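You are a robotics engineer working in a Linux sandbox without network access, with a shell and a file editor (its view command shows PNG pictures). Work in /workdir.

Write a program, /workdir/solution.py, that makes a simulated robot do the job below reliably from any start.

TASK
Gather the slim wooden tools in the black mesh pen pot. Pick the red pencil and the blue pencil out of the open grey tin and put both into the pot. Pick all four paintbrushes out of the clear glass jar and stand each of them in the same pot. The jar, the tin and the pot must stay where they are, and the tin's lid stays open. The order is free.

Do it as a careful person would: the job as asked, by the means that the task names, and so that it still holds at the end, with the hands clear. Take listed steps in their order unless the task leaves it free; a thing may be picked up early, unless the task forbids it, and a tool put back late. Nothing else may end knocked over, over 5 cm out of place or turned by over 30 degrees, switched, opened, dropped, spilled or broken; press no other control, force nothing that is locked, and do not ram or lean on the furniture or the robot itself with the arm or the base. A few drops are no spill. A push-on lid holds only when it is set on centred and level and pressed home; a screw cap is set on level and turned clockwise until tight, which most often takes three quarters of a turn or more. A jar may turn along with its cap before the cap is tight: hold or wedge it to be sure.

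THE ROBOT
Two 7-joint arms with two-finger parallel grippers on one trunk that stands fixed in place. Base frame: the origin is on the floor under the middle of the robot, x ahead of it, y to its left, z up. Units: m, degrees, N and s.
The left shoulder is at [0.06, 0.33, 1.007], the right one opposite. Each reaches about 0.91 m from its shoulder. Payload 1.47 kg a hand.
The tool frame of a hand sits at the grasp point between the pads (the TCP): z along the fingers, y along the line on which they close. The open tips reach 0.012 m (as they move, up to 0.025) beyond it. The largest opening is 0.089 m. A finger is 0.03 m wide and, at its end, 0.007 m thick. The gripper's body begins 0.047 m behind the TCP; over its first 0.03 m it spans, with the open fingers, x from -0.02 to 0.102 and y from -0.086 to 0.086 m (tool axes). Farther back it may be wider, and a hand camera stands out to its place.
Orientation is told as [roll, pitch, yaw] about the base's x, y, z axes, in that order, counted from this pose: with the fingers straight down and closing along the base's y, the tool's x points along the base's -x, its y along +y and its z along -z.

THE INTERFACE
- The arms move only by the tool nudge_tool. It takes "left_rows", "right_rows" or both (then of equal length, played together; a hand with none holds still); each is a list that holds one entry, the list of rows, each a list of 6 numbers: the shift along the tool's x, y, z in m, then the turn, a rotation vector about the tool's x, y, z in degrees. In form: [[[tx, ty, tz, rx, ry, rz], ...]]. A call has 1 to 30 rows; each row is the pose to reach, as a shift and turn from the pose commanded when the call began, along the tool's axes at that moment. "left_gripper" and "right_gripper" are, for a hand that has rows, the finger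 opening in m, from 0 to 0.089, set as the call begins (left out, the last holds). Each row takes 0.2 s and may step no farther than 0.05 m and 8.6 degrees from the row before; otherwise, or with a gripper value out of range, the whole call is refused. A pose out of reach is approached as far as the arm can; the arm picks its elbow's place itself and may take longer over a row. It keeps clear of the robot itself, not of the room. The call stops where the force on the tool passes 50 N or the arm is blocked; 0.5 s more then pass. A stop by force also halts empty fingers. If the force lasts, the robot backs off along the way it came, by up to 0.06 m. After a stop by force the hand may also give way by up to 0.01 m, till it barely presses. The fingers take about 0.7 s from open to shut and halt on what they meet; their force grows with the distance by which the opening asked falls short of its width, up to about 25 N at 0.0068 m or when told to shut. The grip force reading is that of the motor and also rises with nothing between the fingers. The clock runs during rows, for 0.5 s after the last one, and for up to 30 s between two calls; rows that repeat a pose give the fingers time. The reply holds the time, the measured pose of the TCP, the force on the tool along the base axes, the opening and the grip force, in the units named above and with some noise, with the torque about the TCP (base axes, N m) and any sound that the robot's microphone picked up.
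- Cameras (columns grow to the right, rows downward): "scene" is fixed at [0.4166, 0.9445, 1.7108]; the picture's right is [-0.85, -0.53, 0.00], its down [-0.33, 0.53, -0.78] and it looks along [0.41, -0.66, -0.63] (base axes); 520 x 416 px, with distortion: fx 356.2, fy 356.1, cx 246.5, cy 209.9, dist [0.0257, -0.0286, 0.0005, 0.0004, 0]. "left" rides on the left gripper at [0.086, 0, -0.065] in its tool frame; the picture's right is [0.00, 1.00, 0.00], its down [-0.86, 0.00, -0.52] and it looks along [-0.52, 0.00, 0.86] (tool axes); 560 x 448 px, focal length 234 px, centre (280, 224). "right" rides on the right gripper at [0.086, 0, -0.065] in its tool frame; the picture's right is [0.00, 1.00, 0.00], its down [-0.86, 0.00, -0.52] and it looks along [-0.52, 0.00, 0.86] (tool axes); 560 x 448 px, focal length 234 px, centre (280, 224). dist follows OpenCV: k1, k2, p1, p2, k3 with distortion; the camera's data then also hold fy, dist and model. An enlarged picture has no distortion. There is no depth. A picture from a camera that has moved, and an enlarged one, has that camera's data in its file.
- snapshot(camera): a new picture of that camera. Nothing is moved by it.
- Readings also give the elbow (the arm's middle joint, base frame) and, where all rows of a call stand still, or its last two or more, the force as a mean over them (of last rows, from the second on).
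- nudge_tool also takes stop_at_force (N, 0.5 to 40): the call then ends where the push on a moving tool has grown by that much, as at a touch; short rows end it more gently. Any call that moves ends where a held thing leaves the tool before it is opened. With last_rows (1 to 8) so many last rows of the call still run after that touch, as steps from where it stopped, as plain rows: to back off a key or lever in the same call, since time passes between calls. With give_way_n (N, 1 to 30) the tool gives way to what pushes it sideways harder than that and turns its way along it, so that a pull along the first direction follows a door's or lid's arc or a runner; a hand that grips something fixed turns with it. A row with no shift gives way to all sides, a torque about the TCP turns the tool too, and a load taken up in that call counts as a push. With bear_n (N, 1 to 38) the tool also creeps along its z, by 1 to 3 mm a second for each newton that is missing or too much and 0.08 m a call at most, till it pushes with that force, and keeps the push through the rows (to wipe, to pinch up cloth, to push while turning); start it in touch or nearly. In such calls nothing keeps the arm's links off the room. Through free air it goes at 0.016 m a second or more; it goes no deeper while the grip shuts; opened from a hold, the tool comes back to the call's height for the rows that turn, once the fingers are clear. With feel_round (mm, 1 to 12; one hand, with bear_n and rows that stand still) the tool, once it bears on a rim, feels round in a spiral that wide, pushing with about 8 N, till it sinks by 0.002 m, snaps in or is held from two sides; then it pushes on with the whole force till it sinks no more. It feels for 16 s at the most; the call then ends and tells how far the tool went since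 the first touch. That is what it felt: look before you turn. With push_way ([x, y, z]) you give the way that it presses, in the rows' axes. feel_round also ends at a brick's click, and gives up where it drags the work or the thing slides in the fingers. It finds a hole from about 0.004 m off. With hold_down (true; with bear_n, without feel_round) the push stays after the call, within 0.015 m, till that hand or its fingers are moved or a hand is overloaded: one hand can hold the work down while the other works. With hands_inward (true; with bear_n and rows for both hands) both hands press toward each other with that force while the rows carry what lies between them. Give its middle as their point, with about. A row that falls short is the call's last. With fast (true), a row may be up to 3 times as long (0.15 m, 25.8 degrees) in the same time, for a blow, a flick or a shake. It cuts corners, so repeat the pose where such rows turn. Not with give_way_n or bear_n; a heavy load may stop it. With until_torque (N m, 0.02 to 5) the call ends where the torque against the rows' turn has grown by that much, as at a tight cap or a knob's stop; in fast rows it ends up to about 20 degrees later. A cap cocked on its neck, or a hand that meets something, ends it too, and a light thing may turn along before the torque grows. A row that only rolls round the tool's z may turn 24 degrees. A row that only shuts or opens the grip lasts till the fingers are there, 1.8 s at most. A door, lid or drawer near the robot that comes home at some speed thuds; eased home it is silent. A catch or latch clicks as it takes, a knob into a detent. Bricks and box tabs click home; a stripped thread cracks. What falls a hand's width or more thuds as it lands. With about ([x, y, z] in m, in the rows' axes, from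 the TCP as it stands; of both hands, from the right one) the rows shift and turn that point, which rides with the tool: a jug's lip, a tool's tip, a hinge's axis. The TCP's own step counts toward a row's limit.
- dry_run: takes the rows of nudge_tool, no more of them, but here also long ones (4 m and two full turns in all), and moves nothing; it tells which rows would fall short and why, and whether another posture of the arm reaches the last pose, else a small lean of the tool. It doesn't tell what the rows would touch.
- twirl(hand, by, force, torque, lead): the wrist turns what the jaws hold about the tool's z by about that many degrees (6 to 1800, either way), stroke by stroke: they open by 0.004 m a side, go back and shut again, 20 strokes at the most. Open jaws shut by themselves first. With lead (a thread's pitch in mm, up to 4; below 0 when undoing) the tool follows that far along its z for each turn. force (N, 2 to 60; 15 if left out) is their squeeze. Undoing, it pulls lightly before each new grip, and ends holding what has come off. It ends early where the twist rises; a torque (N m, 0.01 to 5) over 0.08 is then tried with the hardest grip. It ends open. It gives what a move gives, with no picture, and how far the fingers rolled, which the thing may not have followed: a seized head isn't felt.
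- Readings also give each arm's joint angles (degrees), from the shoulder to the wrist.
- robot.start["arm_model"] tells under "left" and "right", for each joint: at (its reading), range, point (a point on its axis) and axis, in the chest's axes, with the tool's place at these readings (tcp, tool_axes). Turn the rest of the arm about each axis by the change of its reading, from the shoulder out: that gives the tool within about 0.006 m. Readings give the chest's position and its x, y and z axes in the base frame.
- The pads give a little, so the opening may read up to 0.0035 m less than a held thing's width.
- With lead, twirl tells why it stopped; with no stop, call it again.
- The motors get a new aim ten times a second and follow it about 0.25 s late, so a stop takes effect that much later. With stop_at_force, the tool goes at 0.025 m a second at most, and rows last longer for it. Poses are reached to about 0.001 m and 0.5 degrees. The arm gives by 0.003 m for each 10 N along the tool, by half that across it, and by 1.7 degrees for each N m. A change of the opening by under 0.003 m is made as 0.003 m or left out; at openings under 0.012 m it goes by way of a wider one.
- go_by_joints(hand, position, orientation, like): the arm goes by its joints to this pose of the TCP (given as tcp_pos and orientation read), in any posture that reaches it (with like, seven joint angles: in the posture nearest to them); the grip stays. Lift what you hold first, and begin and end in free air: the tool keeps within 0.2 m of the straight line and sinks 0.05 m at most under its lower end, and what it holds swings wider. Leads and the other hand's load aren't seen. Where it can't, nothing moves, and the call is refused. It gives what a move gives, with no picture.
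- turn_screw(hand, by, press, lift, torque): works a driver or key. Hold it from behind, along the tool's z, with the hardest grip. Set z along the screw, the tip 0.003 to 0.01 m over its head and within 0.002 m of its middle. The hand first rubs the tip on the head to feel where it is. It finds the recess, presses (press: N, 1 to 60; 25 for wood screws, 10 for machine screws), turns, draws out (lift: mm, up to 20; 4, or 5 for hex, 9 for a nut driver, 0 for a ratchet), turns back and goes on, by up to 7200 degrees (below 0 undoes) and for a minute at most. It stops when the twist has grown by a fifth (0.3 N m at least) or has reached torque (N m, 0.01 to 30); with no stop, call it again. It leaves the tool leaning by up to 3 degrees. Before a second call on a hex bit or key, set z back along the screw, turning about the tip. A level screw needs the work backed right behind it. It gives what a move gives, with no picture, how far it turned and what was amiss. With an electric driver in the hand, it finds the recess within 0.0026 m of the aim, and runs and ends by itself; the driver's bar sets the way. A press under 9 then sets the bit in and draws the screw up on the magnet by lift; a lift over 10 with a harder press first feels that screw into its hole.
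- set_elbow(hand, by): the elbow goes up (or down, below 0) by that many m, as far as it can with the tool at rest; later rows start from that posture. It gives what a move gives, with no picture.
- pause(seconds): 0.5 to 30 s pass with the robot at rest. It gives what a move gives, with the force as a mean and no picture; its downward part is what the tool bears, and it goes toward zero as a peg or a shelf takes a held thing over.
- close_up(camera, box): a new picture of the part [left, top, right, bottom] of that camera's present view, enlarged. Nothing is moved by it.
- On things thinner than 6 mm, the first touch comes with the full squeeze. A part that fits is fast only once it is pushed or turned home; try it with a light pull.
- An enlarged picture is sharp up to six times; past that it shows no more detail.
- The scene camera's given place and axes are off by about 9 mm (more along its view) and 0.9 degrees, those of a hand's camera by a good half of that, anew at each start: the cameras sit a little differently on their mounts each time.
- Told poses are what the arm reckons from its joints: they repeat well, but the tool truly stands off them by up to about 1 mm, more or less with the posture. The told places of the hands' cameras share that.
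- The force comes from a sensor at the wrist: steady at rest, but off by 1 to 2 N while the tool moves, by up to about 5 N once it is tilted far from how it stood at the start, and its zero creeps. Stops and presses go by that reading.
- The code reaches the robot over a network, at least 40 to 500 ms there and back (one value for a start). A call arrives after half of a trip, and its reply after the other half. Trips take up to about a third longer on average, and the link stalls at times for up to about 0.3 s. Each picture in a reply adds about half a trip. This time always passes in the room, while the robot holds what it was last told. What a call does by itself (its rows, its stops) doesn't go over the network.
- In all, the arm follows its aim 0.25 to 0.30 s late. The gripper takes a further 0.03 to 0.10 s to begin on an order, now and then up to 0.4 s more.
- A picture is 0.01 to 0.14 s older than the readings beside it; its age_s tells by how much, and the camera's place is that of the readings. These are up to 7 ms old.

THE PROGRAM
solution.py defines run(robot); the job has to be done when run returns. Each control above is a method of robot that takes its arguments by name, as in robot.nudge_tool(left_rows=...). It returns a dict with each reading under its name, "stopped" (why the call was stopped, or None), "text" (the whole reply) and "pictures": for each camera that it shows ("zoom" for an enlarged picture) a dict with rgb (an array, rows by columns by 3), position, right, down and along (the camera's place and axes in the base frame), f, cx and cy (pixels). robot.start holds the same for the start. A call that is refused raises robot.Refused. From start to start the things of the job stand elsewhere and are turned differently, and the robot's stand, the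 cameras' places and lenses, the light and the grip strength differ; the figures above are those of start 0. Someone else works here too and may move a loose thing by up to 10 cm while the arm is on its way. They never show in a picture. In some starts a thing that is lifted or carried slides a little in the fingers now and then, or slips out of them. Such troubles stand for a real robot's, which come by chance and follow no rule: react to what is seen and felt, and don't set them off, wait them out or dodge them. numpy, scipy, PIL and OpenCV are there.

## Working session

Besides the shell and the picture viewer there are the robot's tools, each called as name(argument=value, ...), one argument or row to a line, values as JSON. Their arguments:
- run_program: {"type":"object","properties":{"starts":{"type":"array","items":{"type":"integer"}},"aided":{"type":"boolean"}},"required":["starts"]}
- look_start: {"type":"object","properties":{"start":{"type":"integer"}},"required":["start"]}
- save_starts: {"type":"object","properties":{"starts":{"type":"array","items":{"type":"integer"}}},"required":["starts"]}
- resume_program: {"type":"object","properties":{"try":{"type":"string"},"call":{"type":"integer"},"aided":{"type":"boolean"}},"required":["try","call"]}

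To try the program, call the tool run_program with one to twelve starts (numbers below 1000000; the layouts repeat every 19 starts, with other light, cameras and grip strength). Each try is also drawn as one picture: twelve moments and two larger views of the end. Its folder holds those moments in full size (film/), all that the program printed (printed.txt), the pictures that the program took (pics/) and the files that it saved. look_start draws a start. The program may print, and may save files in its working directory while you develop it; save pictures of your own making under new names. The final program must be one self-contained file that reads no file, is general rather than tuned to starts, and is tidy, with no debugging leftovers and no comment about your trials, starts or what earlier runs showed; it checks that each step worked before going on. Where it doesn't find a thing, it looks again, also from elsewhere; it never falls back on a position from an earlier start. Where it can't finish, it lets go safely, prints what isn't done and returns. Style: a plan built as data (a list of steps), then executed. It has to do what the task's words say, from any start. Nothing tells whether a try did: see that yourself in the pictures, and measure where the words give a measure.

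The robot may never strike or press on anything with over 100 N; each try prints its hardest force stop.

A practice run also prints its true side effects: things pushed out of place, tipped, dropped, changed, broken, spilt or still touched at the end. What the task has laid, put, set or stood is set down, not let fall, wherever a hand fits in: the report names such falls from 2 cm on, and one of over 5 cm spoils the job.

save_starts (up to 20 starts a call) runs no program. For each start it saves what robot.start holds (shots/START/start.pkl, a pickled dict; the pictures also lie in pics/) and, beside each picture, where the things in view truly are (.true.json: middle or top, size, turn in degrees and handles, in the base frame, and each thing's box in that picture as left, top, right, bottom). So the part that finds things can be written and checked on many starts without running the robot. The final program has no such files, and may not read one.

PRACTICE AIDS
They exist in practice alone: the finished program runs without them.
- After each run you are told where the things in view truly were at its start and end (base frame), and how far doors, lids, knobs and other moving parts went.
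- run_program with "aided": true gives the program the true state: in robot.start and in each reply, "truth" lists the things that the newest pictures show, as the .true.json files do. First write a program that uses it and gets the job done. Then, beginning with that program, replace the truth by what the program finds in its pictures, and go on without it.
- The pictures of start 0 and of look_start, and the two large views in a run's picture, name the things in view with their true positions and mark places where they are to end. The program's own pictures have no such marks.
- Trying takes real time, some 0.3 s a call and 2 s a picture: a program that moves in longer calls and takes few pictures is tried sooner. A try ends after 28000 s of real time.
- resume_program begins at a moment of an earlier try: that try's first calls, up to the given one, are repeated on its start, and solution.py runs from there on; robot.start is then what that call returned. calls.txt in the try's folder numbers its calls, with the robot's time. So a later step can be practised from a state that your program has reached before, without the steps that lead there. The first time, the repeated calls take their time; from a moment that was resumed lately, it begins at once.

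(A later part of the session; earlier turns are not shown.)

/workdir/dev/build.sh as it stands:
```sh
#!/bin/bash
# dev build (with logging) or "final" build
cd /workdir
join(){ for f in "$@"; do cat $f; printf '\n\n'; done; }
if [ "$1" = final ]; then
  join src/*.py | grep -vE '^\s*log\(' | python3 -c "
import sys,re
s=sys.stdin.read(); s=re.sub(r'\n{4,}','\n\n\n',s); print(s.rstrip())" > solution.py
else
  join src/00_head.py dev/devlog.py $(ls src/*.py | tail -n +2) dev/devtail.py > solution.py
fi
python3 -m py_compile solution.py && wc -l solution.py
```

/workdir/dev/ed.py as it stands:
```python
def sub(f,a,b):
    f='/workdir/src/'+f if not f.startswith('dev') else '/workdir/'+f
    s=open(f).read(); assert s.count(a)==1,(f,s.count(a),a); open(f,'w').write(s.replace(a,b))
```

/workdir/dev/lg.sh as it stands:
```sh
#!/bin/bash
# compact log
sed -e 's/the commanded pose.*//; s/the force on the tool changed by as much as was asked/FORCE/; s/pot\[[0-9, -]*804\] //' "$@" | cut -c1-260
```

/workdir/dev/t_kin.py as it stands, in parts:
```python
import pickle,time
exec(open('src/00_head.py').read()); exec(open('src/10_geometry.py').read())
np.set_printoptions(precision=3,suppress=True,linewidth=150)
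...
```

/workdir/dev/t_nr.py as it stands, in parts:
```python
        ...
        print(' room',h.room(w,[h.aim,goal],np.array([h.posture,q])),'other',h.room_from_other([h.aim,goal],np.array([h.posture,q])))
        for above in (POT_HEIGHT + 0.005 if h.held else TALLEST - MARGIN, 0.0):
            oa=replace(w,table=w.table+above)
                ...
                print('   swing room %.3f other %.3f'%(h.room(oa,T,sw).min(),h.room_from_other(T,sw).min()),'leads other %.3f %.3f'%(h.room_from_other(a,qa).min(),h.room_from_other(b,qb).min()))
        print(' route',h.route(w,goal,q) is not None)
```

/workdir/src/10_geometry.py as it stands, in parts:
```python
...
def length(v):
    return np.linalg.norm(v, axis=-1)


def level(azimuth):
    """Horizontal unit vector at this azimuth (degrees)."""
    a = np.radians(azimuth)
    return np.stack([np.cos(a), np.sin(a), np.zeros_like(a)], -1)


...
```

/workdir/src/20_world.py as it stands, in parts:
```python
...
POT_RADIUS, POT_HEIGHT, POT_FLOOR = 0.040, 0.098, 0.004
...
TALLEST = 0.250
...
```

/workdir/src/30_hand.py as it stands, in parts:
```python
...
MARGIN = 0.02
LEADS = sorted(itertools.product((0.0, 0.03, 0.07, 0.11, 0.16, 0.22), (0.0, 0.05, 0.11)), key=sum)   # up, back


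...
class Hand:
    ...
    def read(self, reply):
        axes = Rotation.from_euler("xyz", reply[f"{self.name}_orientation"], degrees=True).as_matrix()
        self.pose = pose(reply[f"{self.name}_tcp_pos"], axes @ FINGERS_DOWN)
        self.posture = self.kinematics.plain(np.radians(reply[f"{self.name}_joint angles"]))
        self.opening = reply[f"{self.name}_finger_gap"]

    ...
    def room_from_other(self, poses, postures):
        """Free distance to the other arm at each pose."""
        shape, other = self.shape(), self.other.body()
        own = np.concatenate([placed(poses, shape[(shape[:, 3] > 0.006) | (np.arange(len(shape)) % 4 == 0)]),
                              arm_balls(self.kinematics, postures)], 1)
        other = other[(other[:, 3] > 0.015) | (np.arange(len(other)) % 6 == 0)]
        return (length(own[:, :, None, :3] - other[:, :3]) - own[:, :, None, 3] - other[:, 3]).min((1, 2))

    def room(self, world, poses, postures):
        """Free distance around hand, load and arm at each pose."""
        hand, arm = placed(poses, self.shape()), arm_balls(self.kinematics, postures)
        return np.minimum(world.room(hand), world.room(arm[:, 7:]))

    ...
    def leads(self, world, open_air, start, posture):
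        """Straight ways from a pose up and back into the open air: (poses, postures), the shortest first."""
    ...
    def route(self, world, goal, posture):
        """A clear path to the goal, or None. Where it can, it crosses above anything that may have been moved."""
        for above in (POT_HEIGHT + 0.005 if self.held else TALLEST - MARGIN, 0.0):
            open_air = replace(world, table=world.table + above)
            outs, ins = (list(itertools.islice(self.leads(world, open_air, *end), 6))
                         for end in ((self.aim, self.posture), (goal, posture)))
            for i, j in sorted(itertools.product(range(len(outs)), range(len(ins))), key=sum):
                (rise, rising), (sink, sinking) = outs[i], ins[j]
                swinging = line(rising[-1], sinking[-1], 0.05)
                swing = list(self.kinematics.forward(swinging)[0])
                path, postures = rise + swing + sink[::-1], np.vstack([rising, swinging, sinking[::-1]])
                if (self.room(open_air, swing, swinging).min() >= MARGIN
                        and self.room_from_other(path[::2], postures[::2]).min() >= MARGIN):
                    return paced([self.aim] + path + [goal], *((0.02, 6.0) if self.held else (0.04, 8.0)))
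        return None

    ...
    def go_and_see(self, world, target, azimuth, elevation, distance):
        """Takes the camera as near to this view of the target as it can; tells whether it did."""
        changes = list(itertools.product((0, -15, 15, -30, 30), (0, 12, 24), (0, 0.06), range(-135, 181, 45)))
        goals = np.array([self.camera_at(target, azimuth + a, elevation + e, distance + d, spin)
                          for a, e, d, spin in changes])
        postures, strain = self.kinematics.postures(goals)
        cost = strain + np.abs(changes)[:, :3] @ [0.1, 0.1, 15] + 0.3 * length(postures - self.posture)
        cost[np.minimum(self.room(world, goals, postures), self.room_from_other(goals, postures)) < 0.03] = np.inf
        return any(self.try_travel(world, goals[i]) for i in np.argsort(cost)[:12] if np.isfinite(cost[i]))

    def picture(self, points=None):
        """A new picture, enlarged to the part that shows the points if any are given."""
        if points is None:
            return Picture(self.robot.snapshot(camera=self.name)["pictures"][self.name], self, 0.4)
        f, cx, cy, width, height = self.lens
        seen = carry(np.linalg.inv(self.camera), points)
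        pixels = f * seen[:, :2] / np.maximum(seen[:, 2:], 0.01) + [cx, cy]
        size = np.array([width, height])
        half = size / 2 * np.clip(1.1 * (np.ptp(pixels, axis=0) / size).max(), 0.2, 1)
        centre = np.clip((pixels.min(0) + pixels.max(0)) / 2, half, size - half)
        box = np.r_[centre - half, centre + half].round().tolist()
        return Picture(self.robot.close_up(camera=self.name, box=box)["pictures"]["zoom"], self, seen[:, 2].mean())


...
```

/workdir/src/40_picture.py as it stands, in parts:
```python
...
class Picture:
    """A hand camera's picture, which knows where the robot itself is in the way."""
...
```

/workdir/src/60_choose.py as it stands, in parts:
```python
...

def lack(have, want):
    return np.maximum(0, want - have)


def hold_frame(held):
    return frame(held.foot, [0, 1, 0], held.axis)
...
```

```bash
cd /workdir && sed -n 200,262p runs/012_start13/log.txt | dev/lg.sh; python3 dev/t_nr.py runs/012_start13
```

```text
    ELBOW 0.045
    play r t=522.4 [494, -225, 1134] miss 0.4 0.2 gap 0.0216 F [-0.2, 1.4, 0.8] [31, -24, -25, 120, 20, 63, 54]  
    play r t=525.7 [382, -156, 1103] miss 0.8 0.3 gap 0.0216 F [-1.1, -0.6, 1.6] [17, -58, 14, 159, 4, 32, 84]  
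    play r t=531.9 [379, -146, 1103] miss 0.3 0.2 gap 0.0216 F [-1.0, -0.4, 1.5] [50, -57, -13, 156, -40, 39, -32]  
  vessel pot_score [548, -94, 799] 0.55 pic 80
  seen in pot red brush 1.05 foot[511, -88, 806] mid[577, -88, 897] lean 36 to 0
  seen in pot black brush 1.02 foot[512, -86, 805] mid[575, -80, 899] lean 34 to 6
  seen in pot red pencil 0.93 foot[513, -102, 805] mid[562, -104, 876] lean 35 to -2
  seen in pot blue pencil 0.96 foot[511, -95, 809] mid[561, -95, 879] lean 36 to -1
      truth brush[577, -88, 897]113 brush[575, -80, 899]79 brush[647, -256, 926]90 brush[640, -247, 924]95 pencil[563, -96, 876]59 pencil[563, -104, 876]63 pot[547, -95, 849]0 jar[625, -260, 875]0 tin[622, 220, 829]0
== stand paintbrush 3 of 4 in the pot (real 504 s, pic 80)
    play r t=542.1 [518, -342, 1127] miss 0.7 0.1 gap 0.0216 F [-0.3, 0.2, 1.2] [26, -23, -30, 120, 12, 59, 49]  
    play r t=543.8 [534, -365, 1134] miss 0.5 0.3 gap 0.0216 F [-0.4, 0.6, 1.0] [24, -19, -34, 116, 19, 61, 56]  
    play r t=547.1 [451, -264, 1103] miss 0.1 0.3 gap 0.0216 F [-1.5, -1.4, 1.5] [4, -49, 8, 155, -9, 27, 94]  
    play r t=553.2 [451, -252, 1103] miss 0.6 0.4 gap 0.0216 F [-1.4, -1.1, 1.4] [36, -50, -18, 152, -48, 37, -27]  
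  vessel jar_score [626, -260, 799] 0.53 pic 84
  seen in jar red brush 1.16 foot[618, -251, 813] mid[640, -247, 923] lean 12 to 10
  seen in jar blue brush 1.01 foot[638, -255, 814] mid[647, -255, 926] lean 4 to 0
      truth brush[577, -88, 897]113 brush[575, -80, 899]79 brush[647, -256, 926]90 brush[640, -247, 924]95 pencil[563, -96, 876]59 pencil[563, -104, 876]63 jar[625, -260, 875]0 pot[547, -95, 849]0 tin[622, 220, 829]0
  grasp right c=5.5 at [650, -278, 998] head 85 down 12 q=[-23, 34, 6, 89, 70, 92, 59] | grip 180.0 slant 12.0 way -1 depth 1.7 | blue brush 1.01 foot[638, -255, 814] mid[647, -255, 926] lean 4 to 0 (real 528)
    play r t=568.4 [588, -322, 1105] miss 0.6 0.2 gap 0.0216 F [0.5, 2.0, 0.3] [15, 13, -34, 85, 40, 93, 45]  
    play r t=571.9 [639, -404, 1025] miss 1.0 0.2 gap 0.0216 F [0.3, 3.0, -0.4] [-15, 45, -28, 72, 82, 118, 61]  
  aim 0.88 side 0.4 along 0.0 pic 85
    play r t=574.9 [645, -327, 1008] miss 1.1 0.2 gap 0.0148 F [0.5, 3.0, -0.4] [-4, 39, -28, 84, 82, 110, 58]  
  aim 0.91 side -0.1 along 0.0 pic 86
    play r t=579.0 [649, -277, 998] miss 0.7 0.2 gap 0.0148 F [0.3, 3.0, -0.5] [0, 37, -26, 89, 83, 105, 57]  
    play r t=581.2 [650, -277, 998] miss 0.4 0.1 gap 0.0068 F [0.5, 3.0, -0.6] [0, 37, -26, 89, 83, 105, 57]  
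    play r t=585.9 [668, -277, 1247] miss 1.1 0.1 gap 0.0068 F [0.4, 3.1, -0.7] [-6, 33, -24, 58, 90, 111, 91]  
  placing right c=3.5 at [570, -108, 988] head -33 down 29 q=[37, 8, 4, 120, -75, 61, -69] | grip 180.0 slant 12.0 way -1 depth 1.7 | blue brush 1.01 foot[529, -113, 806] mid[566, -117, 912] lean 19 to -6 (real 555)
    play l t=592.3 [420, 450, 1170] miss 0.6 0.4 gap 0.0221 F [-0.2, 0.0, 0.6] [64, -49, -51, 102, -26, 99, -47]  
    ELBOW 0.076
    play l t=594.5 [420, 450, 1170] miss 0.6 0.3 gap 0.0221 F [0.1, -0.1, 0.7] [13, -22, -31, 104, 4, 92, -76]  
  TROUBLE there is no clear way for the right hand
    play l t=599.6 [460, 57, 1104] miss 0.5 0.4 gap 0.0221 F [0.0, -0.3, 0.4] [20, -26, 8, 137, 46, 33, 13]  
    play l t=605.9 [451, 53, 1102] miss 0.5 0.3 gap 0.0221 F [0.2, 0.2, 0.4] [51, -28, -18, 139, 28, 28, -123]  
    play l t=609.3 [409, -71, 1134] miss 0.7 0.2 gap 0.0221 F [-0.1, 0.3, 0.5] [36, -10, 19, 111, -23, 54, -66]  
  vessel pot_score [548, -96, 799] 0.47 pic 89
  seen in pot red brush 1.07 foot[512, -89, 805] mid[576, -89, 898] lean 35 to 0
  seen in pot black brush 1.02 foot[512, -87, 806] mid[574, -81, 899] lean 34 to 6
  seen in pot blue pencil 0.95 foot[513, -95, 805] mid[562, -96, 877] lean 35 to -2
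  seen in pot red pencil 0.96 foot[513, -103, 804] mid[562, -105, 876] lean 34 to -2
      truth brush[577, -88, 897]113 brush[575, -80, 899]79 brush[665, -256, 1175]90 brush[640, -247, 924]95 pencil[563, -96, 876]59 pencil[563, -104, 876]63 pot[547, -95, 849]0 jar[625, -260, 875]0
  placing right c=4.2 at [570, -59, 987] head -35 down 27 q=[45, 16, 3, 111, -73, 69, -71] | grip 180.0 slant 12.0 way -1 depth 1.7 | blue brush 1.01 foot[529, -77, 806] mid[565, -73, 912] lean 19 to 6 (real 606)
    play l t=618.2 [420, 450, 1170] miss 0.7 0.1 gap 0.0221 F [-0.3, -0.2, 0.5] [6, -20, -26, 103, 6, 92, -78]  
    play r t=623.9 [650, -184, 1116] miss 1.0 0.3 gap 0.0068 F [0.1, 1.8, 0.3] [25, 36, -41, 51, 46, 104, 14]  
    play r t=629.0 [631, -147, 1121] miss 0.5 0.1 gap 0.0068 F [-1.0, -1.2, 0.2] [62, 26, -44, 73, -15, 80, -68]  
    play r t=633.2 [619, -54, 1130] miss 0.8 0.2 gap 0.0068 F [-1.9, -2.1, 0.6] [79, 19, -42, 92, -55, 65, -96]  
    play l t=637.6 [418, 144, 1115] miss 0.7 0.3 gap 0.0221 F [0.0, -0.3, 0.6] [11, -46, 4, 152, 66, 40, 0]  
  load grip 182.0 slant 13.0 way -1 depth 3.7 | blue brush 1.00 foot[579, -72, 947] mid[613, -68, 1054] lean 18 to 8 | pot [547, -95, 799] 0.60 pic 91
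      truth brush[577, -88, 897]113 brush[575, -80, 899]79 brush[613, -68, 1056]71 brush[640, -247, 924]95 pencil[563, -96, 876]59 pencil[563, -104, 876]63 pot[547, -95, 849]0 jar[625, -260, 875]0 tin[622, 220, 829]0
    play r t=643.1 [608, -56, 1094] miss 0.4 0.1 gap 0.0068 F [-1.9, -2.1, 1.0] [81, 18, -44, 98, -55, 63, -92]  
  load grip 192.0 slant 12.0 way -1 depth 1.1 | blue brush 0.97 foot[560, -73, 902] mid[598, -70, 1008] lean 20 to 4 | pot [546, -95, 799] 0.58 pic 93
      truth brush[577, -88, 897]113 brush[575, -80, 899]79 brush[601, -69, 1020]70 brush[640, -247, 924]95 pencil[563, -96, 876]59 pencil[563, -104, 876]63 pot[547, -95, 849]0 jar[625, -260, 875]0 tin[622, 220, 829]0
    play r t=650.7 [572, -59, 999] miss 0.7 0.3 gap 0.0068 F [-1.7, -2.4, 0.8] [84, 19, -42, 110, -61, 59, -77]  
  load grip 192.4 slant 12.8 way -1 depth 1.0 | blue brush 1.22 foot[529, -78, 806] mid[565, -74, 912] lean 18 to 7 | pot [547, -94, 799] 0.49 pic 95
      truth brush[577, -88, 897]113 brush[575, -80, 899]79 brush[567, -72, 925]71 brush[640, -247, 924]95 pencil[563, -96, 876]59 pencil[563, -104, 876]63 pot[547, -95, 849]0 jar[625, -260, 875]0 tin[622, 220, 829]0
    play r t=655.1 [572, -59, 999] miss 0.2 0.4 gap 0.0221 F [-1.9, -2.1, 0.8] [84, 19, -42, 111, -62, 59, -76]  
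    play r t=659.7 [506, -12, 1039] miss 0.8 0.3 gap 0.0221 F [-2.0, -2.2, 0.9] [93, 15, -40, 108, -58, 72, -78]  
  TROUBLE the right hand finds no places to look from
  TROUBLE the right hand finds no places to look from
  TROUBLE the right hand finds no places to look from
  TROUBLE the right hand finds no places to look from
== stand paintbrush 4 of 4 in the pot (real 890 s, pic 95)
pic 86 right from [669, -277, 1247] [ -6.  33. -24.  58.  90. 111.  91.] to [619, -113, 1132] [ 34.   6.   4. 102. -66.  65. -91.] strain 1.5 held True other [420, 450, 1170]
 room [0.0283 0.0263] other [0.5   0.318]
 above 0.10300000000000001 outs [[669, -277, 1247], [669, -277, 1277], [619, -282, 1247], [669, -277, 1317], [619, -282, 1277], [559, -287, 1247]] ins [[619, -113, 1132], [619, -113, 1162], [572, -131, 1132], [619, -113, 1202], [572, -131, 1162], [517, -153, 1132]]
   swing room -0.005 other 0.318 leads other 0.500 0.318
   swing room -0.004 other 0.365 leads other 0.500 0.326
   swing room -0.004 other 0.318 leads other 0.500 0.318
   swing room -0.003 other 0.365 leads other 0.500 0.326
 above 0.0 outs [[669, -277, 1247], [669, -277, 1277], [619, -282, 1247], [669, -277, 1317], [619, -282, 1277], [559, -287, 1247]] ins [[619, -113, 1132], [619, -113, 1162], [572, -131, 1132], [619, -113, 1202], [572, -131, 1162], [517, -153, 1132]]
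   swing room -0.005 other 0.318 leads other 0.500 0.318
   swing room -0.004 other 0.365 leads other 0.500 0.326
   swing room -0.004 other 0.318 leads other 0.500 0.318
   swing room -0.003 other 0.365 leads other 0.500 0.326
 route False
pic 95 left from [418, 143, 1115] [ 11. -46.   4. 152.  66.  40.  -0.] to [420, 450, 1170] [ -4. -19. -19. 103.   9.  93. -81.] strain 0.8 held False other [506, -13, 1039]
 room [0.2638 0.339 ] other [0.0056 0.2211]
 above 0.23 outs [[418, 143, 1115], [418, 143, 1145], [374, 167, 1115], [418, 143, 1185], [374, 167, 1145], [321, 194, 1115]] ins [[420, 450, 1170], [420, 450, 1200], [373, 434, 1170], [420, 450, 1240], [373, 434, 1200], [316, 415, 1170]]
   swing room 0.053 other 0.006 leads other 0.006 0.221
   swing room 0.053 other 0.006 leads other 0.006 0.199
   swing room 0.052 other 0.018 leads other 0.009 0.221
   swing room 0.052 other 0.019 leads other 0.009 0.199
 above 0.0 outs [[418, 143, 1115], [418, 143, 1145], [374, 167, 1115], [418, 143, 1185], [374, 167, 1145], [321, 194, 1115]] ins [[420, 450, 1170], [420, 450, 1200], [373, 434, 1170], [420, 450, 1240], [373, 434, 1200], [316, 415, 1170]]
   swing room 0.264 other 0.006 leads other 0.006 0.221
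   swing room 0.264 other 0.006 leads other 0.006 0.199
   swing room 0.282 other 0.018 leads other 0.009 0.221
   swing room 0.282 other 0.019 leads other 0.009 0.199
 route False
pic 95 right from [506, -13, 1039] [ 93.  15. -40. 108. -58.  72. -78.] to [420, -450, 1170] [ -4. -19. -19. 103.   9.  93. -81.] strain 0.8 held False other [418, 143, 1115]
 room [0.1188 0.3015] other [0.0025 0.4977]
 above 0.23 outs [[506, -13, 1149], [465, -42, 1149], [506, -13, 1199], [465, -42, 1199], [416, -77, 1149], [506, -13, 1259]] ins [[420, -450, 1170], [420, -450, 1200], [373, -434, 1170], [420, -450, 1240], [373, -434, 1200], [316, -415, 1170]]
   swing room 0.050 other 0.039 leads other 0.001 0.498
   swing room 0.056 other 0.039 leads other 0.001 0.479
   swing room 0.096 other 0.095 leads other 0.002 0.498
   swing room 0.104 other 0.095 leads other 0.002 0.479
 above 0.0 outs [[506, -13, 1039], [506, -13, 1069], [465, -42, 1039], [506, -13, 1109], [465, -42, 1069], [416, -77, 1039]] ins [[420, -450, 1170], [420, -450, 1200], [373, -434, 1170], [420, -450, 1240], [373, -434, 1200], [316, -415, 1170]]
   swing room 0.082 other 0.003 leads other 0.003 0.498
   swing room 0.088 other 0.003 leads other 0.003 0.479
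   swing room 0.129 other 0.100 leads other 0.019 0.498
   swing room 0.130 other 0.104 leads other 0.019 0.479
 route False
pic 95 left from [418, 143, 1115] [ 11. -46.   4. 152.  66.  40.  -0.] to [420, 450, 1170] [ -4. -19. -19. 103.   9.  93. -81.] strain 0.8 held False other [506, -13, 1039]
 room [0.2638 0.339 ] other [0.0056 0.2211]
 above 0.23 outs [[418, 143, 1115], [418, 143, 1145], [374, 167, 1115], [418, 143, 1185], [374, 167, 1145], [321, 194, 1115]] ins [[420, 450, 1170], [420, 450, 1200], [373, 434, 1170], [420, 450, 1240], [373, 434, 1200], [316, 415, 1170]]
   swing room 0.053 other 0.006 leads other 0.006 0.221
   swing room 0.053 other 0.006 leads other 0.006 0.199
   swing room 0.052 other 0.018 leads other 0.009 0.221
   swing room 0.052 other 0.019 leads other 0.009 0.199
 above 0.0 outs [[418, 143, 1115], [418, 143, 1145], [374, 167, 1115], [418, 143, 1185], [374, 167, 1145], [321, 194, 1115]] ins [[420, 450, 1170], [420, 450, 1200], [373, 434, 1170], [420, 450, 1240], [373, 434, 1200], [316, 415, 1170]]
   swing room 0.264 other 0.006 leads other 0.006 0.221
   swing room 0.264 other 0.006 leads other 0.006 0.199
   swing room 0.282 other 0.018 leads other 0.009 0.221
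   swing room 0.282 other 0.019 leads other 0.009 0.199
 route False
pic 95 right from [506, -13, 1039] [ 93.  15. -40. 108. -58.  72. -78.] to [420, -450, 1170] [ -4. -19. -19. 103.   9.  93. -81.] strain 0.8 held False other [418, 143, 1115]
 room [0.1188 0.3015] other [0.0025 0.4977]
 above 0.23 outs [[506, -13, 1149], [465, -42, 1149], [506, -13, 1199], [465, -42, 1199], [416, -77, 1149], [506, -13, 1259]] ins [[420, -450, 1170], [420, -450, 1200], [373, -434, 1170], [420, -450, 1240], [373, -434, 1200], [316, -415, 1170]]
   swing room 0.050 other 0.039 leads other 0.001 0.498
   swing room 0.056 other 0.039 leads other 0.001 0.479
   swing room 0.096 other 0.095 leads other 0.002 0.498
   swing room 0.104 other 0.095 leads other 0.002 0.479
 above 0.0 outs [[506, -13, 1039], [506, -13, 1069], [465, -42, 1039], [506, -13, 1109], [465, -42, 1069], [416, -77, 1039]] ins [[420, -450, 1170], [420, -450, 1200], [373, -434, 1170], [420, -450, 1240], [373, -434, 1200], [316, -415, 1170]]
   swing room 0.082 other 0.003 leads other 0.003 0.498
   swing room 0.088 other 0.003 leads other 0.003 0.479
   swing room 0.129 other 0.100 leads other 0.019 0.498
   swing room 0.130 other 0.104 leads other 0.019 0.479
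 route False
pic 95 left from [418, 143, 1115] [ 11. -46.   4. 152.  66.  40.  -0.] to [420, 450, 1170] [ -4. -19. -19. 103.   9.  93. -81.] strain 0.8 held False other [506, -13, 1039]
 room [0.2638 0.339 ] other [0.0056 0.2211]
 above 0.23 outs [[418, 143, 1115], [418, 143, 1145], [374, 167, 1115], [418, 143, 1185], [374, 167, 1145], [321, 194, 1115]] ins [[420, 450, 1170], [420, 450, 1200], [373, 434, 1170], [420, 450, 1240], [373, 434, 1200], [316, 415, 1170]]
   swing room 0.053 other 0.006 leads other 0.006 0.221
   swing room 0.053 other 0.006 leads other 0.006 0.199
   swing room 0.052 other 0.018 leads other 0.009 0.221
   swing room 0.052 other 0.019 leads other 0.009 0.199
 above 0.0 outs [[418, 143, 1115], [418, 143, 1145], [374, 167, 1115], [418, 143, 1185], [374, 167, 1145], [321, 194, 1115]] ins [[420, 450, 1170], [420, 450, 1200], [373, 434, 1170], [420, 450, 1240], [373, 434, 1200], [316, 415, 1170]]
   swing room 0.264 other 0.006 leads other 0.006 0.221
   swing room 0.264 other 0.006 leads other 0.006 0.199
   swing room 0.282 other 0.018 leads other 0.009 0.221
   swing room 0.282 other 0.019 leads other 0.009 0.199
 route False
```

```bash
cd /workdir && grep -v '^    play\|ELBOW' runs/012_start5/log.txt | dev/lg.sh | cut -c1-230 | tail -48; cat dev/devlog.py | head -80; cat dev/devtail.py
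```

```text
  seen in jar red brush 1.05 foot[629, -221, 813] mid[631, -230, 926] lean 5 to -75
  seen in jar blue brush 0.91 foot[637, -205, 814] mid[645, -205, 927] lean 4 to -7
  seen in jar black brush 0.93 foot[638, -215, 815] mid[642, -223, 927] lean 5 to -63
      truth brush[631, -230, 926]84 brush[642, -224, 926]87 brush[647, -207, 926]90 brush[640, -197, 924]95 pencil[622, 270, 806]0 pencil[588, 270, 806]0 jar[625, -210, 875]0 pot[634, -64, 849]0 tin[622, 270, 829]0
  vessel pot_score [633, -64, 801] 0.75 pic 18
      truth brush[631, -230, 926]84 brush[642, -224, 926]87 brush[647, -207, 926]90 brush[640, -197, 924]95 pencil[622, 270, 806]0 pencil[588, 270, 806]0 jar[625, -210, 875]0 pot[634, -64, 849]0 tin[622, 270, 829]0
== put the blue pencil into the pot (real 94 s, pic 18)
  vessel refine_tin [620, 270, 801] 0.65 pic 21
  seen in tin blue pencil 0.91 foot[621, 355, 807] mid[621, 269, 807] lean 90 to -90
  seen in tin red pencil 0.90 foot[588, 356, 807] mid[588, 269, 807] lean 90 to -90
      truth brush[631, -230, 926]84 brush[642, -224, 926]87 brush[647, -207, 926]90 brush[640, -197, 924]95 pencil[622, 270, 806]0 pencil[588, 270, 806]0 tin[622, 270, 829]0 jar[625, -210, 875]0 pot[634, -64, 849]0
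  grasp left c=2.8 at [621, 227, 828] head 0 down 90 q=[7, 28, 4, 103, -2, 49, -78] | grip 128.0 slant 0.0 way 1 depth 3.8 | blue pencil 0.91 foot[621, 355, 807] mid[621, 269, 807] lean 90 to -90 (real 114)
  aim 0.82 side -0.5 along 0.0 pic 22
  aim 0.86 side -0.4 along 0.0 pic 23
  placing left c=3.1 at [652, -65, 930] head 11 down 29 q=[54, 35, -13, 93, -77, 41, 114] | grip 128.0 slant 0.0 way 1 depth 3.8 | blue pencil 0.91 foot[609, -74, 808] mid[650, -66, 884] lean 29 to 11 (real 129)
  load grip 129.0 slant -0.4 way 1 depth 5.7 | blue pencil 0.99 foot[683, -59, 953] mid[724, -51, 1028] lean 29 to 11 | pot [634, -63, 801] 0.73 pic 25
      truth brush[631, -230, 926]84 brush[642, -224, 926]87 brush[647, -207, 926]90 brush[640, -197, 924]95 pencil[725, -51, 1027]63 pencil[588, 270, 806]0 pot[634, -64, 849]0 jar[625, -210, 875]0 tin[622, 270, 829]0
  load grip 129.0 slant -0.5 way 1 depth 5.5 | blue pencil 0.99 foot[666, -60, 914] mid[707, -52, 990] lean 29 to 11 | pot [634, -62, 801] 0.72 pic 27
      truth brush[631, -230, 926]84 brush[642, -224, 926]87 brush[647, -207, 926]90 brush[640, -197, 924]95 pencil[707, -53, 988]63 pencil[588, 270, 806]0 pot[634, -64, 849]0 jar[625, -210, 875]0 tin[622, 270, 829]0
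  load grip 129.0 slant -0.2 way 1 depth 5.2 | blue pencil 0.86 foot[610, -71, 808] mid[650, -63, 884] lean 29 to 11 | pot [632, -64, 801] 0.46 pic 29
      truth brush[631, -230, 926]84 brush[642, -224, 926]87 brush[647, -207, 926]90 brush[640, -197, 924]95 pencil[651, -64, 882]63 pencil[588, 270, 806]0 pot[634, -64, 849]0 jar[625, -210, 875]0 tin[622, 270, 829]0
  vessel pot_score [633, -63, 801] 0.63 pic 33
  seen in pot blue pencil 0.95 foot[600, -74, 806] mid[649, -63, 877] lean 35 to 13
      truth brush[631, -230, 926]84 brush[642, -224, 926]87 brush[647, -207, 926]90 brush[640, -197, 924]95 pencil[650, -64, 876]57 pencil[588, 270, 806]0 pot[634, -64, 849]0 jar[625, -210, 875]0 tin[622, 270, 829]0
== put the red pencil into the pot (real 167 s, pic 33)
  vessel refine_tin [620, 270, 801] 0.65 pic 36
  seen in tin red pencil 0.90 foot[588, 355, 807] mid[588, 269, 807] lean 90 to -90
      truth brush[631, -230, 926]84 brush[642, -224, 926]87 brush[647, -207, 926]90 brush[640, -197, 924]95 pencil[650, -64, 876]57 pencil[588, 270, 806]0 tin[622, 270, 829]0 jar[625, -210, 875]0 pot[634, -64, 849]0
  grasp left c=6.1 at [589, 227, 829] head 180 down 86 q=[7, 25, 4, 106, -1, 52, -79] | grip 128.0 slant 0.0 way 1 depth 3.8 | red pencil 0.90 foot[588, 355, 807] mid[588, 269, 807] lean 90 to -90 (real 182)
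  aim 0.99 side -1.8 along 0.0 pic 37
  aim 0.91 side -2.1 along 0.0 pic 38
  placing left c=3.7 at [648, -79, 933] head 15 down 24 q=[57, 38, -14, 89, -78, 49, 115] | grip 128.0 slant 0.0 way 1 depth 3.8 | red pencil 0.90 foot[615, -82, 808] mid[650, -76, 887] lean 24 to 8 (real 200)
  TROUBLE the left hand was stopped on its way
  vessel pot_score [633, -64, 801] 0.67 pic 42
  seen in pot blue pencil 0.95 foot[600, -74, 805] mid[649, -63, 876] lean 35 to 13
      truth brush[631, -230, 926]84 brush[642, -224, 926]87 brush[647, -207, 926]90 brush[640, -197, 924]95 pencil[650, -64, 876]57 pencil[668, 118, 835]73 pot[634, -64, 849]0 jar[625, -210, 875]0 tin[622, 270, 829]0
  vessel refine_tin [620, 270, 801] 0.65 pic 45
  seen in tin red pencil 0.74 foot[710, 269, 807] mid[692, 184, 807] lean 90 to -102
      truth brush[631, -230, 926]84 brush[642, -224, 926]87 brush[647, -207, 926]90 brush[640, -197, 924]95 pencil[650, -64, 876]57 pencil[668, 118, 835]73 tin[622, 270, 829]0 jar[625, -210, 875]0 pot[634, -64, 849]0
  seen in around red pencil 0.98 foot[677, 196, 868] mid[667, 117, 835] lean 112 to -98
      truth brush[631, -230, 926]84 brush[642, -224, 926]87 brush[647, -207, 926]90 brush[640, -197, 924]95 pencil[650, -64, 876]57 pencil[668, 118, 835]73 pot[634, -64, 849]0 tin[622, 270, 829]0 jar[625, -210, 875]0
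  seen in around red pencil 0.98 foot[677, 196, 869] mid[667, 117, 835] lean 113 to -98
      truth brush[631, -230, 926]84 brush[642, -224, 926]87 brush[647, -207, 926]90 brush[640, -197, 924]95 pencil[650, -64, 876]57 pencil[668, 118, 835]73 pot[634, -64, 849]0 tin[622, 270, 829]0 jar[625, -210, 875]0
  grasp right c=2.3 at [658, 77, 833] head 33 down 74 q=[31, 48, 5, 74, -6, 43, -41] | grip 128.0 slant -12.0 way -1 depth 10.9 | red pencil 0.98 foot[677, 196, 869] mid[667, 117, 835] lean 113 to -98 (real 290)
  aim 1.00 side 0.8 along 0.0 pic 54
  aim 1.00 side 0.6 along 0.0 pic 55
  placing right c=3.8 at [650, -37, 926] head -30 down 7 q=[54, 39, -11, 98, -91, 70, -60] | grip 128.0 slant -12.0 way -1 depth 10.9 | red pencil 0.98 foot[609, -54, 808] mid[645, -47, 886] lean 25 to 10 (real 323)
end real 346 s
import pickle, time, atexit
LOGF=open('log.txt','w'); T0=time.time(); META={'pics':[],'events':[]}; TRUTH={}; CTX={'step':''}
def note(*a):
    print(*a,file=LOGF); LOGF.flush()
def mm(v): return np.round(1000*np.asarray(v,float)).astype(int).tolist()
def sdesc(s): return '%s %.2f foot%s mid%s lean %.0f to %.0f'%(s.name,s.score,mm(s.foot),mm(s.middle),angle_between(s.axis,UP),azimuth_of(s.axis))
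def hdesc(h):
    grip=-h.foot[0]/h.axis[0]; return 'grip %.1f slant %.1f way %d depth %.1f'%(1000*grip,-np.degrees(np.arcsin(h.axis[2])),np.sign(h.axis[0]),1000*(fingertip(0.008)-h.at(grip)[2]))
def rdesc(g):
    z=g.pose[:3,2]
    return '%s c=%.1f at %s head %.0f down %.0f q=%s | %s | %s'%(g.hand.name,g.cost,mm(g.pose[:3,3]),azimuth_of(z),-np.degrees(np.arcsin(z[2])),np.degrees(g.posture).round().astype(int).tolist(),hdesc(g.held),sdesc(g.stick))
def truth():
    t=TRUTH.get('now')
    if t: note('      truth',' '.join('%s%s%s'%(x['name'].split()[-1],mm(x.get('centre',x.get('top'))),x.get('tilt','')) for x in t if x['name'] in('pencil','art brush','pen pot','brush jar','cash tin')))
def plain(s): return (s.kind.name,s.colour,s.foot,s.axis,s.score)
def save():
    pickle.dump(META,open('meta.pkl','wb'))
def log(what,*a):
    if what=='play':
        hand,reply,goal=a
        m=step_between(goal,hand.pose)
        extra=' '.join(l for l in reply['text'].split('\n') if 'sound' in l.lower() or 'hear' in l.lower())
        note('    play',hand.name[0],'t=%.1f'%reply['time_s'],mm(reply[hand.name+'_tcp_pos']),'miss %.1f %.1f'%(1000*length(m[:3]),length(m[3:])),'gap',hand.opening,'F',reply[hand.name+'_wrist_force'],np.round(reply[hand.name+'_joint angles']).astype(int).tolist(),reply['stopped'] or '',extra)
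    elif what=='picture':
        p=a[0]; h=p.hand
        if not getattr(h.robot,'_wrapped',False):
            pass
        META['pics'].append(dict(hand=h.name,told=p.told,f=p.f,centre=p.centre,robot=p.robot.astype(np.float32),range=p.range,tool=h.pose,opening=h.opening,step=CTX['step'],truth=TRUTH.get('now')))
    elif what=='step':
        CTX['step']=a[0]; note('== %s (real %.0f s, pic %d)'%(a[0],time.time()-T0,len(META['pics']))); CTX['job']=a[1]
    elif what=='survey':
        table,pot,ps,jar,js,tin,ts=a
        note('  survey table %.4f pot %s %.2f bunch %s %.3f tin %s %.2f'%(table,mm(pot),ps,mm(jar),js,None if tin is None else mm(tin[:3,3]),ts))
        META['table']=table; META['hands']={h.name:(h.mount_error,h.cast) for h in CTX['job'].hands}
    elif what=='vessel':
        note('  vessel',a[0].__name__,mm(a[1]),'%.2f'%a[2],'pic',len(META['pics']))
    elif what=='sticks':
        for s in a[1]: note('  seen in',a[0],sdesc(s))
        truth()
        w=CTX['job'].world
        META['events'].append(dict(what=a[0],pic=len(META['pics']),n=CTX.get('n'),found=[plain(s) for s in a[1]],known=[plain(s) for s in w.sticks],pot=w.pot,jar=w.jar,tin=w.tin)); save()
    elif what in('grasp','placing'):
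        note(' ',what,rdesc(a[0]),'(real %.0f)'%(time.time()-T0))
    elif what=='aim':
        note('  aim %.2f side %.1f along %.1f'%(a[0].score,1000*a[1],1000*a[2]),'pic',len(META['pics']))
    elif what=='load':
        hand,held,base,c=a
        note('  load',hdesc(held),'|',sdesc(held.moved(hand.pose)),'| pot',mm(base),'%.2f'%c,'pic',len(META['pics'])); truth()
        w=CTX['job'].world
        META['events'].append(dict(what='load',pic=len(META['pics']),hand=hand.name,pose=hand.pose,opening=hand.opening,before=plain(hand.held),found=[plain(held)],known=[plain(s) for s in w.sticks],pot=base,jar=w.jar,tin=w.tin)); save()
    elif what=='noroute':
        hand,w,goal=a
        META['events'].append(dict(what='noroute',pic=len(META['pics']),hand=hand.name,goal=goal,known=[plain(s) for s in w.sticks],pot=w.pot,jar=w.jar,tin=w.tin,table=w.table,
            hands={h.name:(h.aim,h.posture,h.opening,h.held and plain(h.held)) for h in (hand,hand.other)})); save()
    elif what=='looked': CTX['n']=len(a[0])
    elif what in('calibration','fit'): pass
    else: note(' ',what,*a)
class Spy:
    def __init__(s,r): s._r=r; s.start=r.start; s.Refused=r.Refused
    def __getattr__(s,n):
        f=getattr(s._r,n)
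        def g(**k):
            out=f(**k)
            if out.get('pictures') and 'truth' in out: TRUTH['now']=out['truth']
            if n in('nudge_tool','set_elbow'):
                odd=[l for l in out['text'].split('\n') if not l.startswith(('time_s','left','right','chest','stopped','truth'))]
                if n=='set_elbow': note('    ELBOW',round(k['by'],3))
                if odd: note('    TEXT',' / '.join(odd)[:300])
            return out
        return g
_run=run
def run(robot):
    try: _run(Spy(robot))
    finally:
        save(); note('end real %.0f s'%(time.time()-T0))
```

```bash
cd /workdir && python3 - <<'E'
exec(open('dev/ed.py').read())
sub('30_hand.py',"""LEADS = sorted(itertools.product((0.0, 0.03, 0.07, 0.11, 0.16, 0.22), (0.0, 0.05, 0.11)), key=sum)   # up, back
""","""LEADS = [(0.0, 0.0), (0.03, 0.0), (0.07, 0.0), (0.03, 0.06), (0.11, 0.0), (0.07, 0.11),   # up, back
         (0.13, 0.06), (0.17, 0.0), (0.0, 0.16), (0.16, 0.14), (0.22, 0.05), (0.24, 0.15)]
""")
sub('30_hand.py',"""        for above in (POT_HEIGHT + 0.005 if self.held else TALLEST - MARGIN, 0.0):
            open_air = replace(world, table=world.table + above)
            outs, ins = (list(itertools.islice(self.leads(world, open_air, *end), 6))
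                         for end in ((self.aim, self.posture), (goal, posture)))
""","""        apart = min(self.room_from_other([self.aim], self.posture[None])[0] - 0.006, MARGIN)
        for above in (POT_HEIGHT + 0.005 if self.held else TALLEST - MARGIN, 0.0):
            open_air = replace(world, table=world.table + above)
            outs, ins = (list(self.leads(world, open_air, *end)) for end in ((self.aim, self.posture), (goal, posture)))
""")
sub('30_hand.py',"postures[::2]).min() >= MARGIN):","postures[::2]).min() >= apart):")
sub('30_hand.py',"""        return Picture(self.robot.close_up(camera=self.name, box=box)["pictures"]["zoom"], self, seen[:, 2].mean())""",
"""        enlarged = self.robot.close_up(camera=self.name, box=box)["pictures"]["zoom"]
        return Picture(enlarged, self, max(seen[:, 2].mean(), 0.1))""")
s=open('dev/t_nr.py').read()
a=s.index("        for above in"); b=s.index("        print(' route'")
s=s[:a]+"        import time; t0=time.time(); p=h.route(w,goal,q); print(' route',p is not None and len(p),'%.1f s'%(time.time()-t0), p and max(T[2,3] for T in p))\n"
open('dev/t_nr.py','w').write(s)
E
head -c 1500 dev/rl.py; python3 dev/t_nr.py runs/012_start13; python3 dev/t_nr.py runs/012_start9
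```

```text
# loader for dev runs with meta.pkl
exec(open('/workdir/dev/off.py').read())
from PIL import Image
KINDS={'pencil':PENCIL,'brush':BRUSH}
def st(t): return Stick(KINDS[t[0]],*t[1:])
mm=lambda v:np.round(1000*np.asarray(v,float)).astype(int).tolist()
def sdesc(s): return '%s %.2f foot%s mid%s lean %.0f to %.0f'%(s.name,s.score,mm(s.foot),mm(s.middle),angle_between(s.axis,UP),azimuth_of(s.axis))
class Run:
    def __init__(s,d):
        s.d=d; s.meta=pickle.load(open(d+'/meta.pkl','rb')); s.events=s.meta['events']; s.table=s.meta['table']
        s.files=[f for f in sorted(glob.glob(d+'/pics/*.png'),key=lambda f:int(os.path.basename(f).split('_')[0])) if not os.path.basename(f).startswith('000_')]
        s.hands={}
        for n,(m,c) in s.meta['hands'].items():
            h=FH(n); h.mount_error=m; h.cast=c; s.hands[n]=h
    def pic(s,i):
        p=dict(s.meta['pics'][i]); p['rgb']=np.array(Image.open(s.files[i]).convert('RGB')); p['tag']=p['step']
        P=mkpic(p,s.hands); P.robot=P.robot.astype(float); P.truth=p['truth']; return P
    def pics(s,a,b): return [s.pic(i) for i in range(a,b)]
def truths(p,name): return [np.array(t['centre']) for t in (p.truth or []) if t['name']==name and 'centre' in t]
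pic 86 right from [669, -277, 1247] [ -6.  33. -24.  58.  90. 111.  91.] to [619, -113, 1132] [ 34.   6.   4. 102. -66.  65. -91.] strain 1.5 held True other [420, 450, 1170]
 room [0.0283 0.0263] other [0.5   0.318]
 route 55 0.4 s 1.2700843104659894
pic 95 left from [418, 143, 1115] [ 11. -46.   4. 152.  66.  40.  -0.] to [420, 450, 1170] [ -4. -19. -19. 103.   9.  93. -81.] strain 0.8 held False other [506, -13, 1039]
 room [0.2638 0.339 ] other [0.0056 0.2211]
 route 13 0.1 s 1.17
pic 95 right from [506, -13, 1039] [ 93.  15. -40. 108. -58.  72. -78.] to [420, -450, 1170] [ -4. -19. -19. 103.   9.  93. -81.] strain 0.8 held False other [418, 143, 1115]
 room [0.1188 0.3015] other [0.0025 0.4977]
 route 19 0.1 s 1.17
pic 95 left from [418, 143, 1115] [ 11. -46.   4. 152.  66.  40.  -0.] to [420, 450, 1170] [ -4. -19. -19. 103.   9.  93. -81.] strain 0.8 held False other [506, -13, 1039]
 room [0.2638 0.339 ] other [0.0056 0.2211]
 route 13 0.1 s 1.17
pic 95 right from [506, -13, 1039] [ 93.  15. -40. 108. -58.  72. -78.] to [420, -450, 1170] [ -4. -19. -19. 103.   9.  93. -81.] strain 0.8 held False other [418, 143, 1115]
 room [0.1188 0.3015] other [0.0025 0.4977]
 route 19 0.1 s 1.17
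pic 95 left from [418, 143, 1115] [ 11. -46.   4. 152.  66.  40.  -0.] to [420, 450, 1170] [ -4. -19. -19. 103.   9.  93. -81.] strain 0.8 held False other [506, -13, 1039]
 room [0.2638 0.339 ] other [0.0056 0.2211]
 route 13 0.1 s 1.17
pic 86 right from [718, -232, 1224] [ -3.  44. -25.  46.  96. 106.  94.] to [643, -197, 1121] [ 24.   1.   3. 110. -69.  54. -92.] strain 1.6 held True other [420, 450, 1170]
 room [0.0204 0.0251] other [0.5    0.4003]
 route 56 0.4 s 1.2486939585892605
```

```bash
cd /workdir && python3 - <<'E'
exec(open('dev/ed.py').read())
sub('30_hand.py',"""        cost = strain + np.abs(changes)[:, :3] @ [0.1, 0.1, 15] + 0.3 * length(postures - self.posture)
        cost[np.minimum(self.room(world, goals, postures), self.room_from_other(goals, postures)) < 0.03] = np.inf
""","""        apart = self.room_from_other(goals, postures)
        cost = strain + np.abs(changes)[:, :3] @ [0.1, 0.1, 15] + 0.3 * length(postures - self.posture) + 40 * lack(apart, 0.1)
        cost[np.minimum(self.room(world, goals, postures), apart) < 0.03] = np.inf
""")
sub('60_choose.py',"""def lack(have, want):
    return np.maximum(0, want - have)


""","")
sub('10_geometry.py',"""def level(azimuth):""","""def lack(have, want):
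    return np.maximum(0, want - have)


def level(azimuth):""")
E
dev/build.sh
```

```text
1797 solution.py
```

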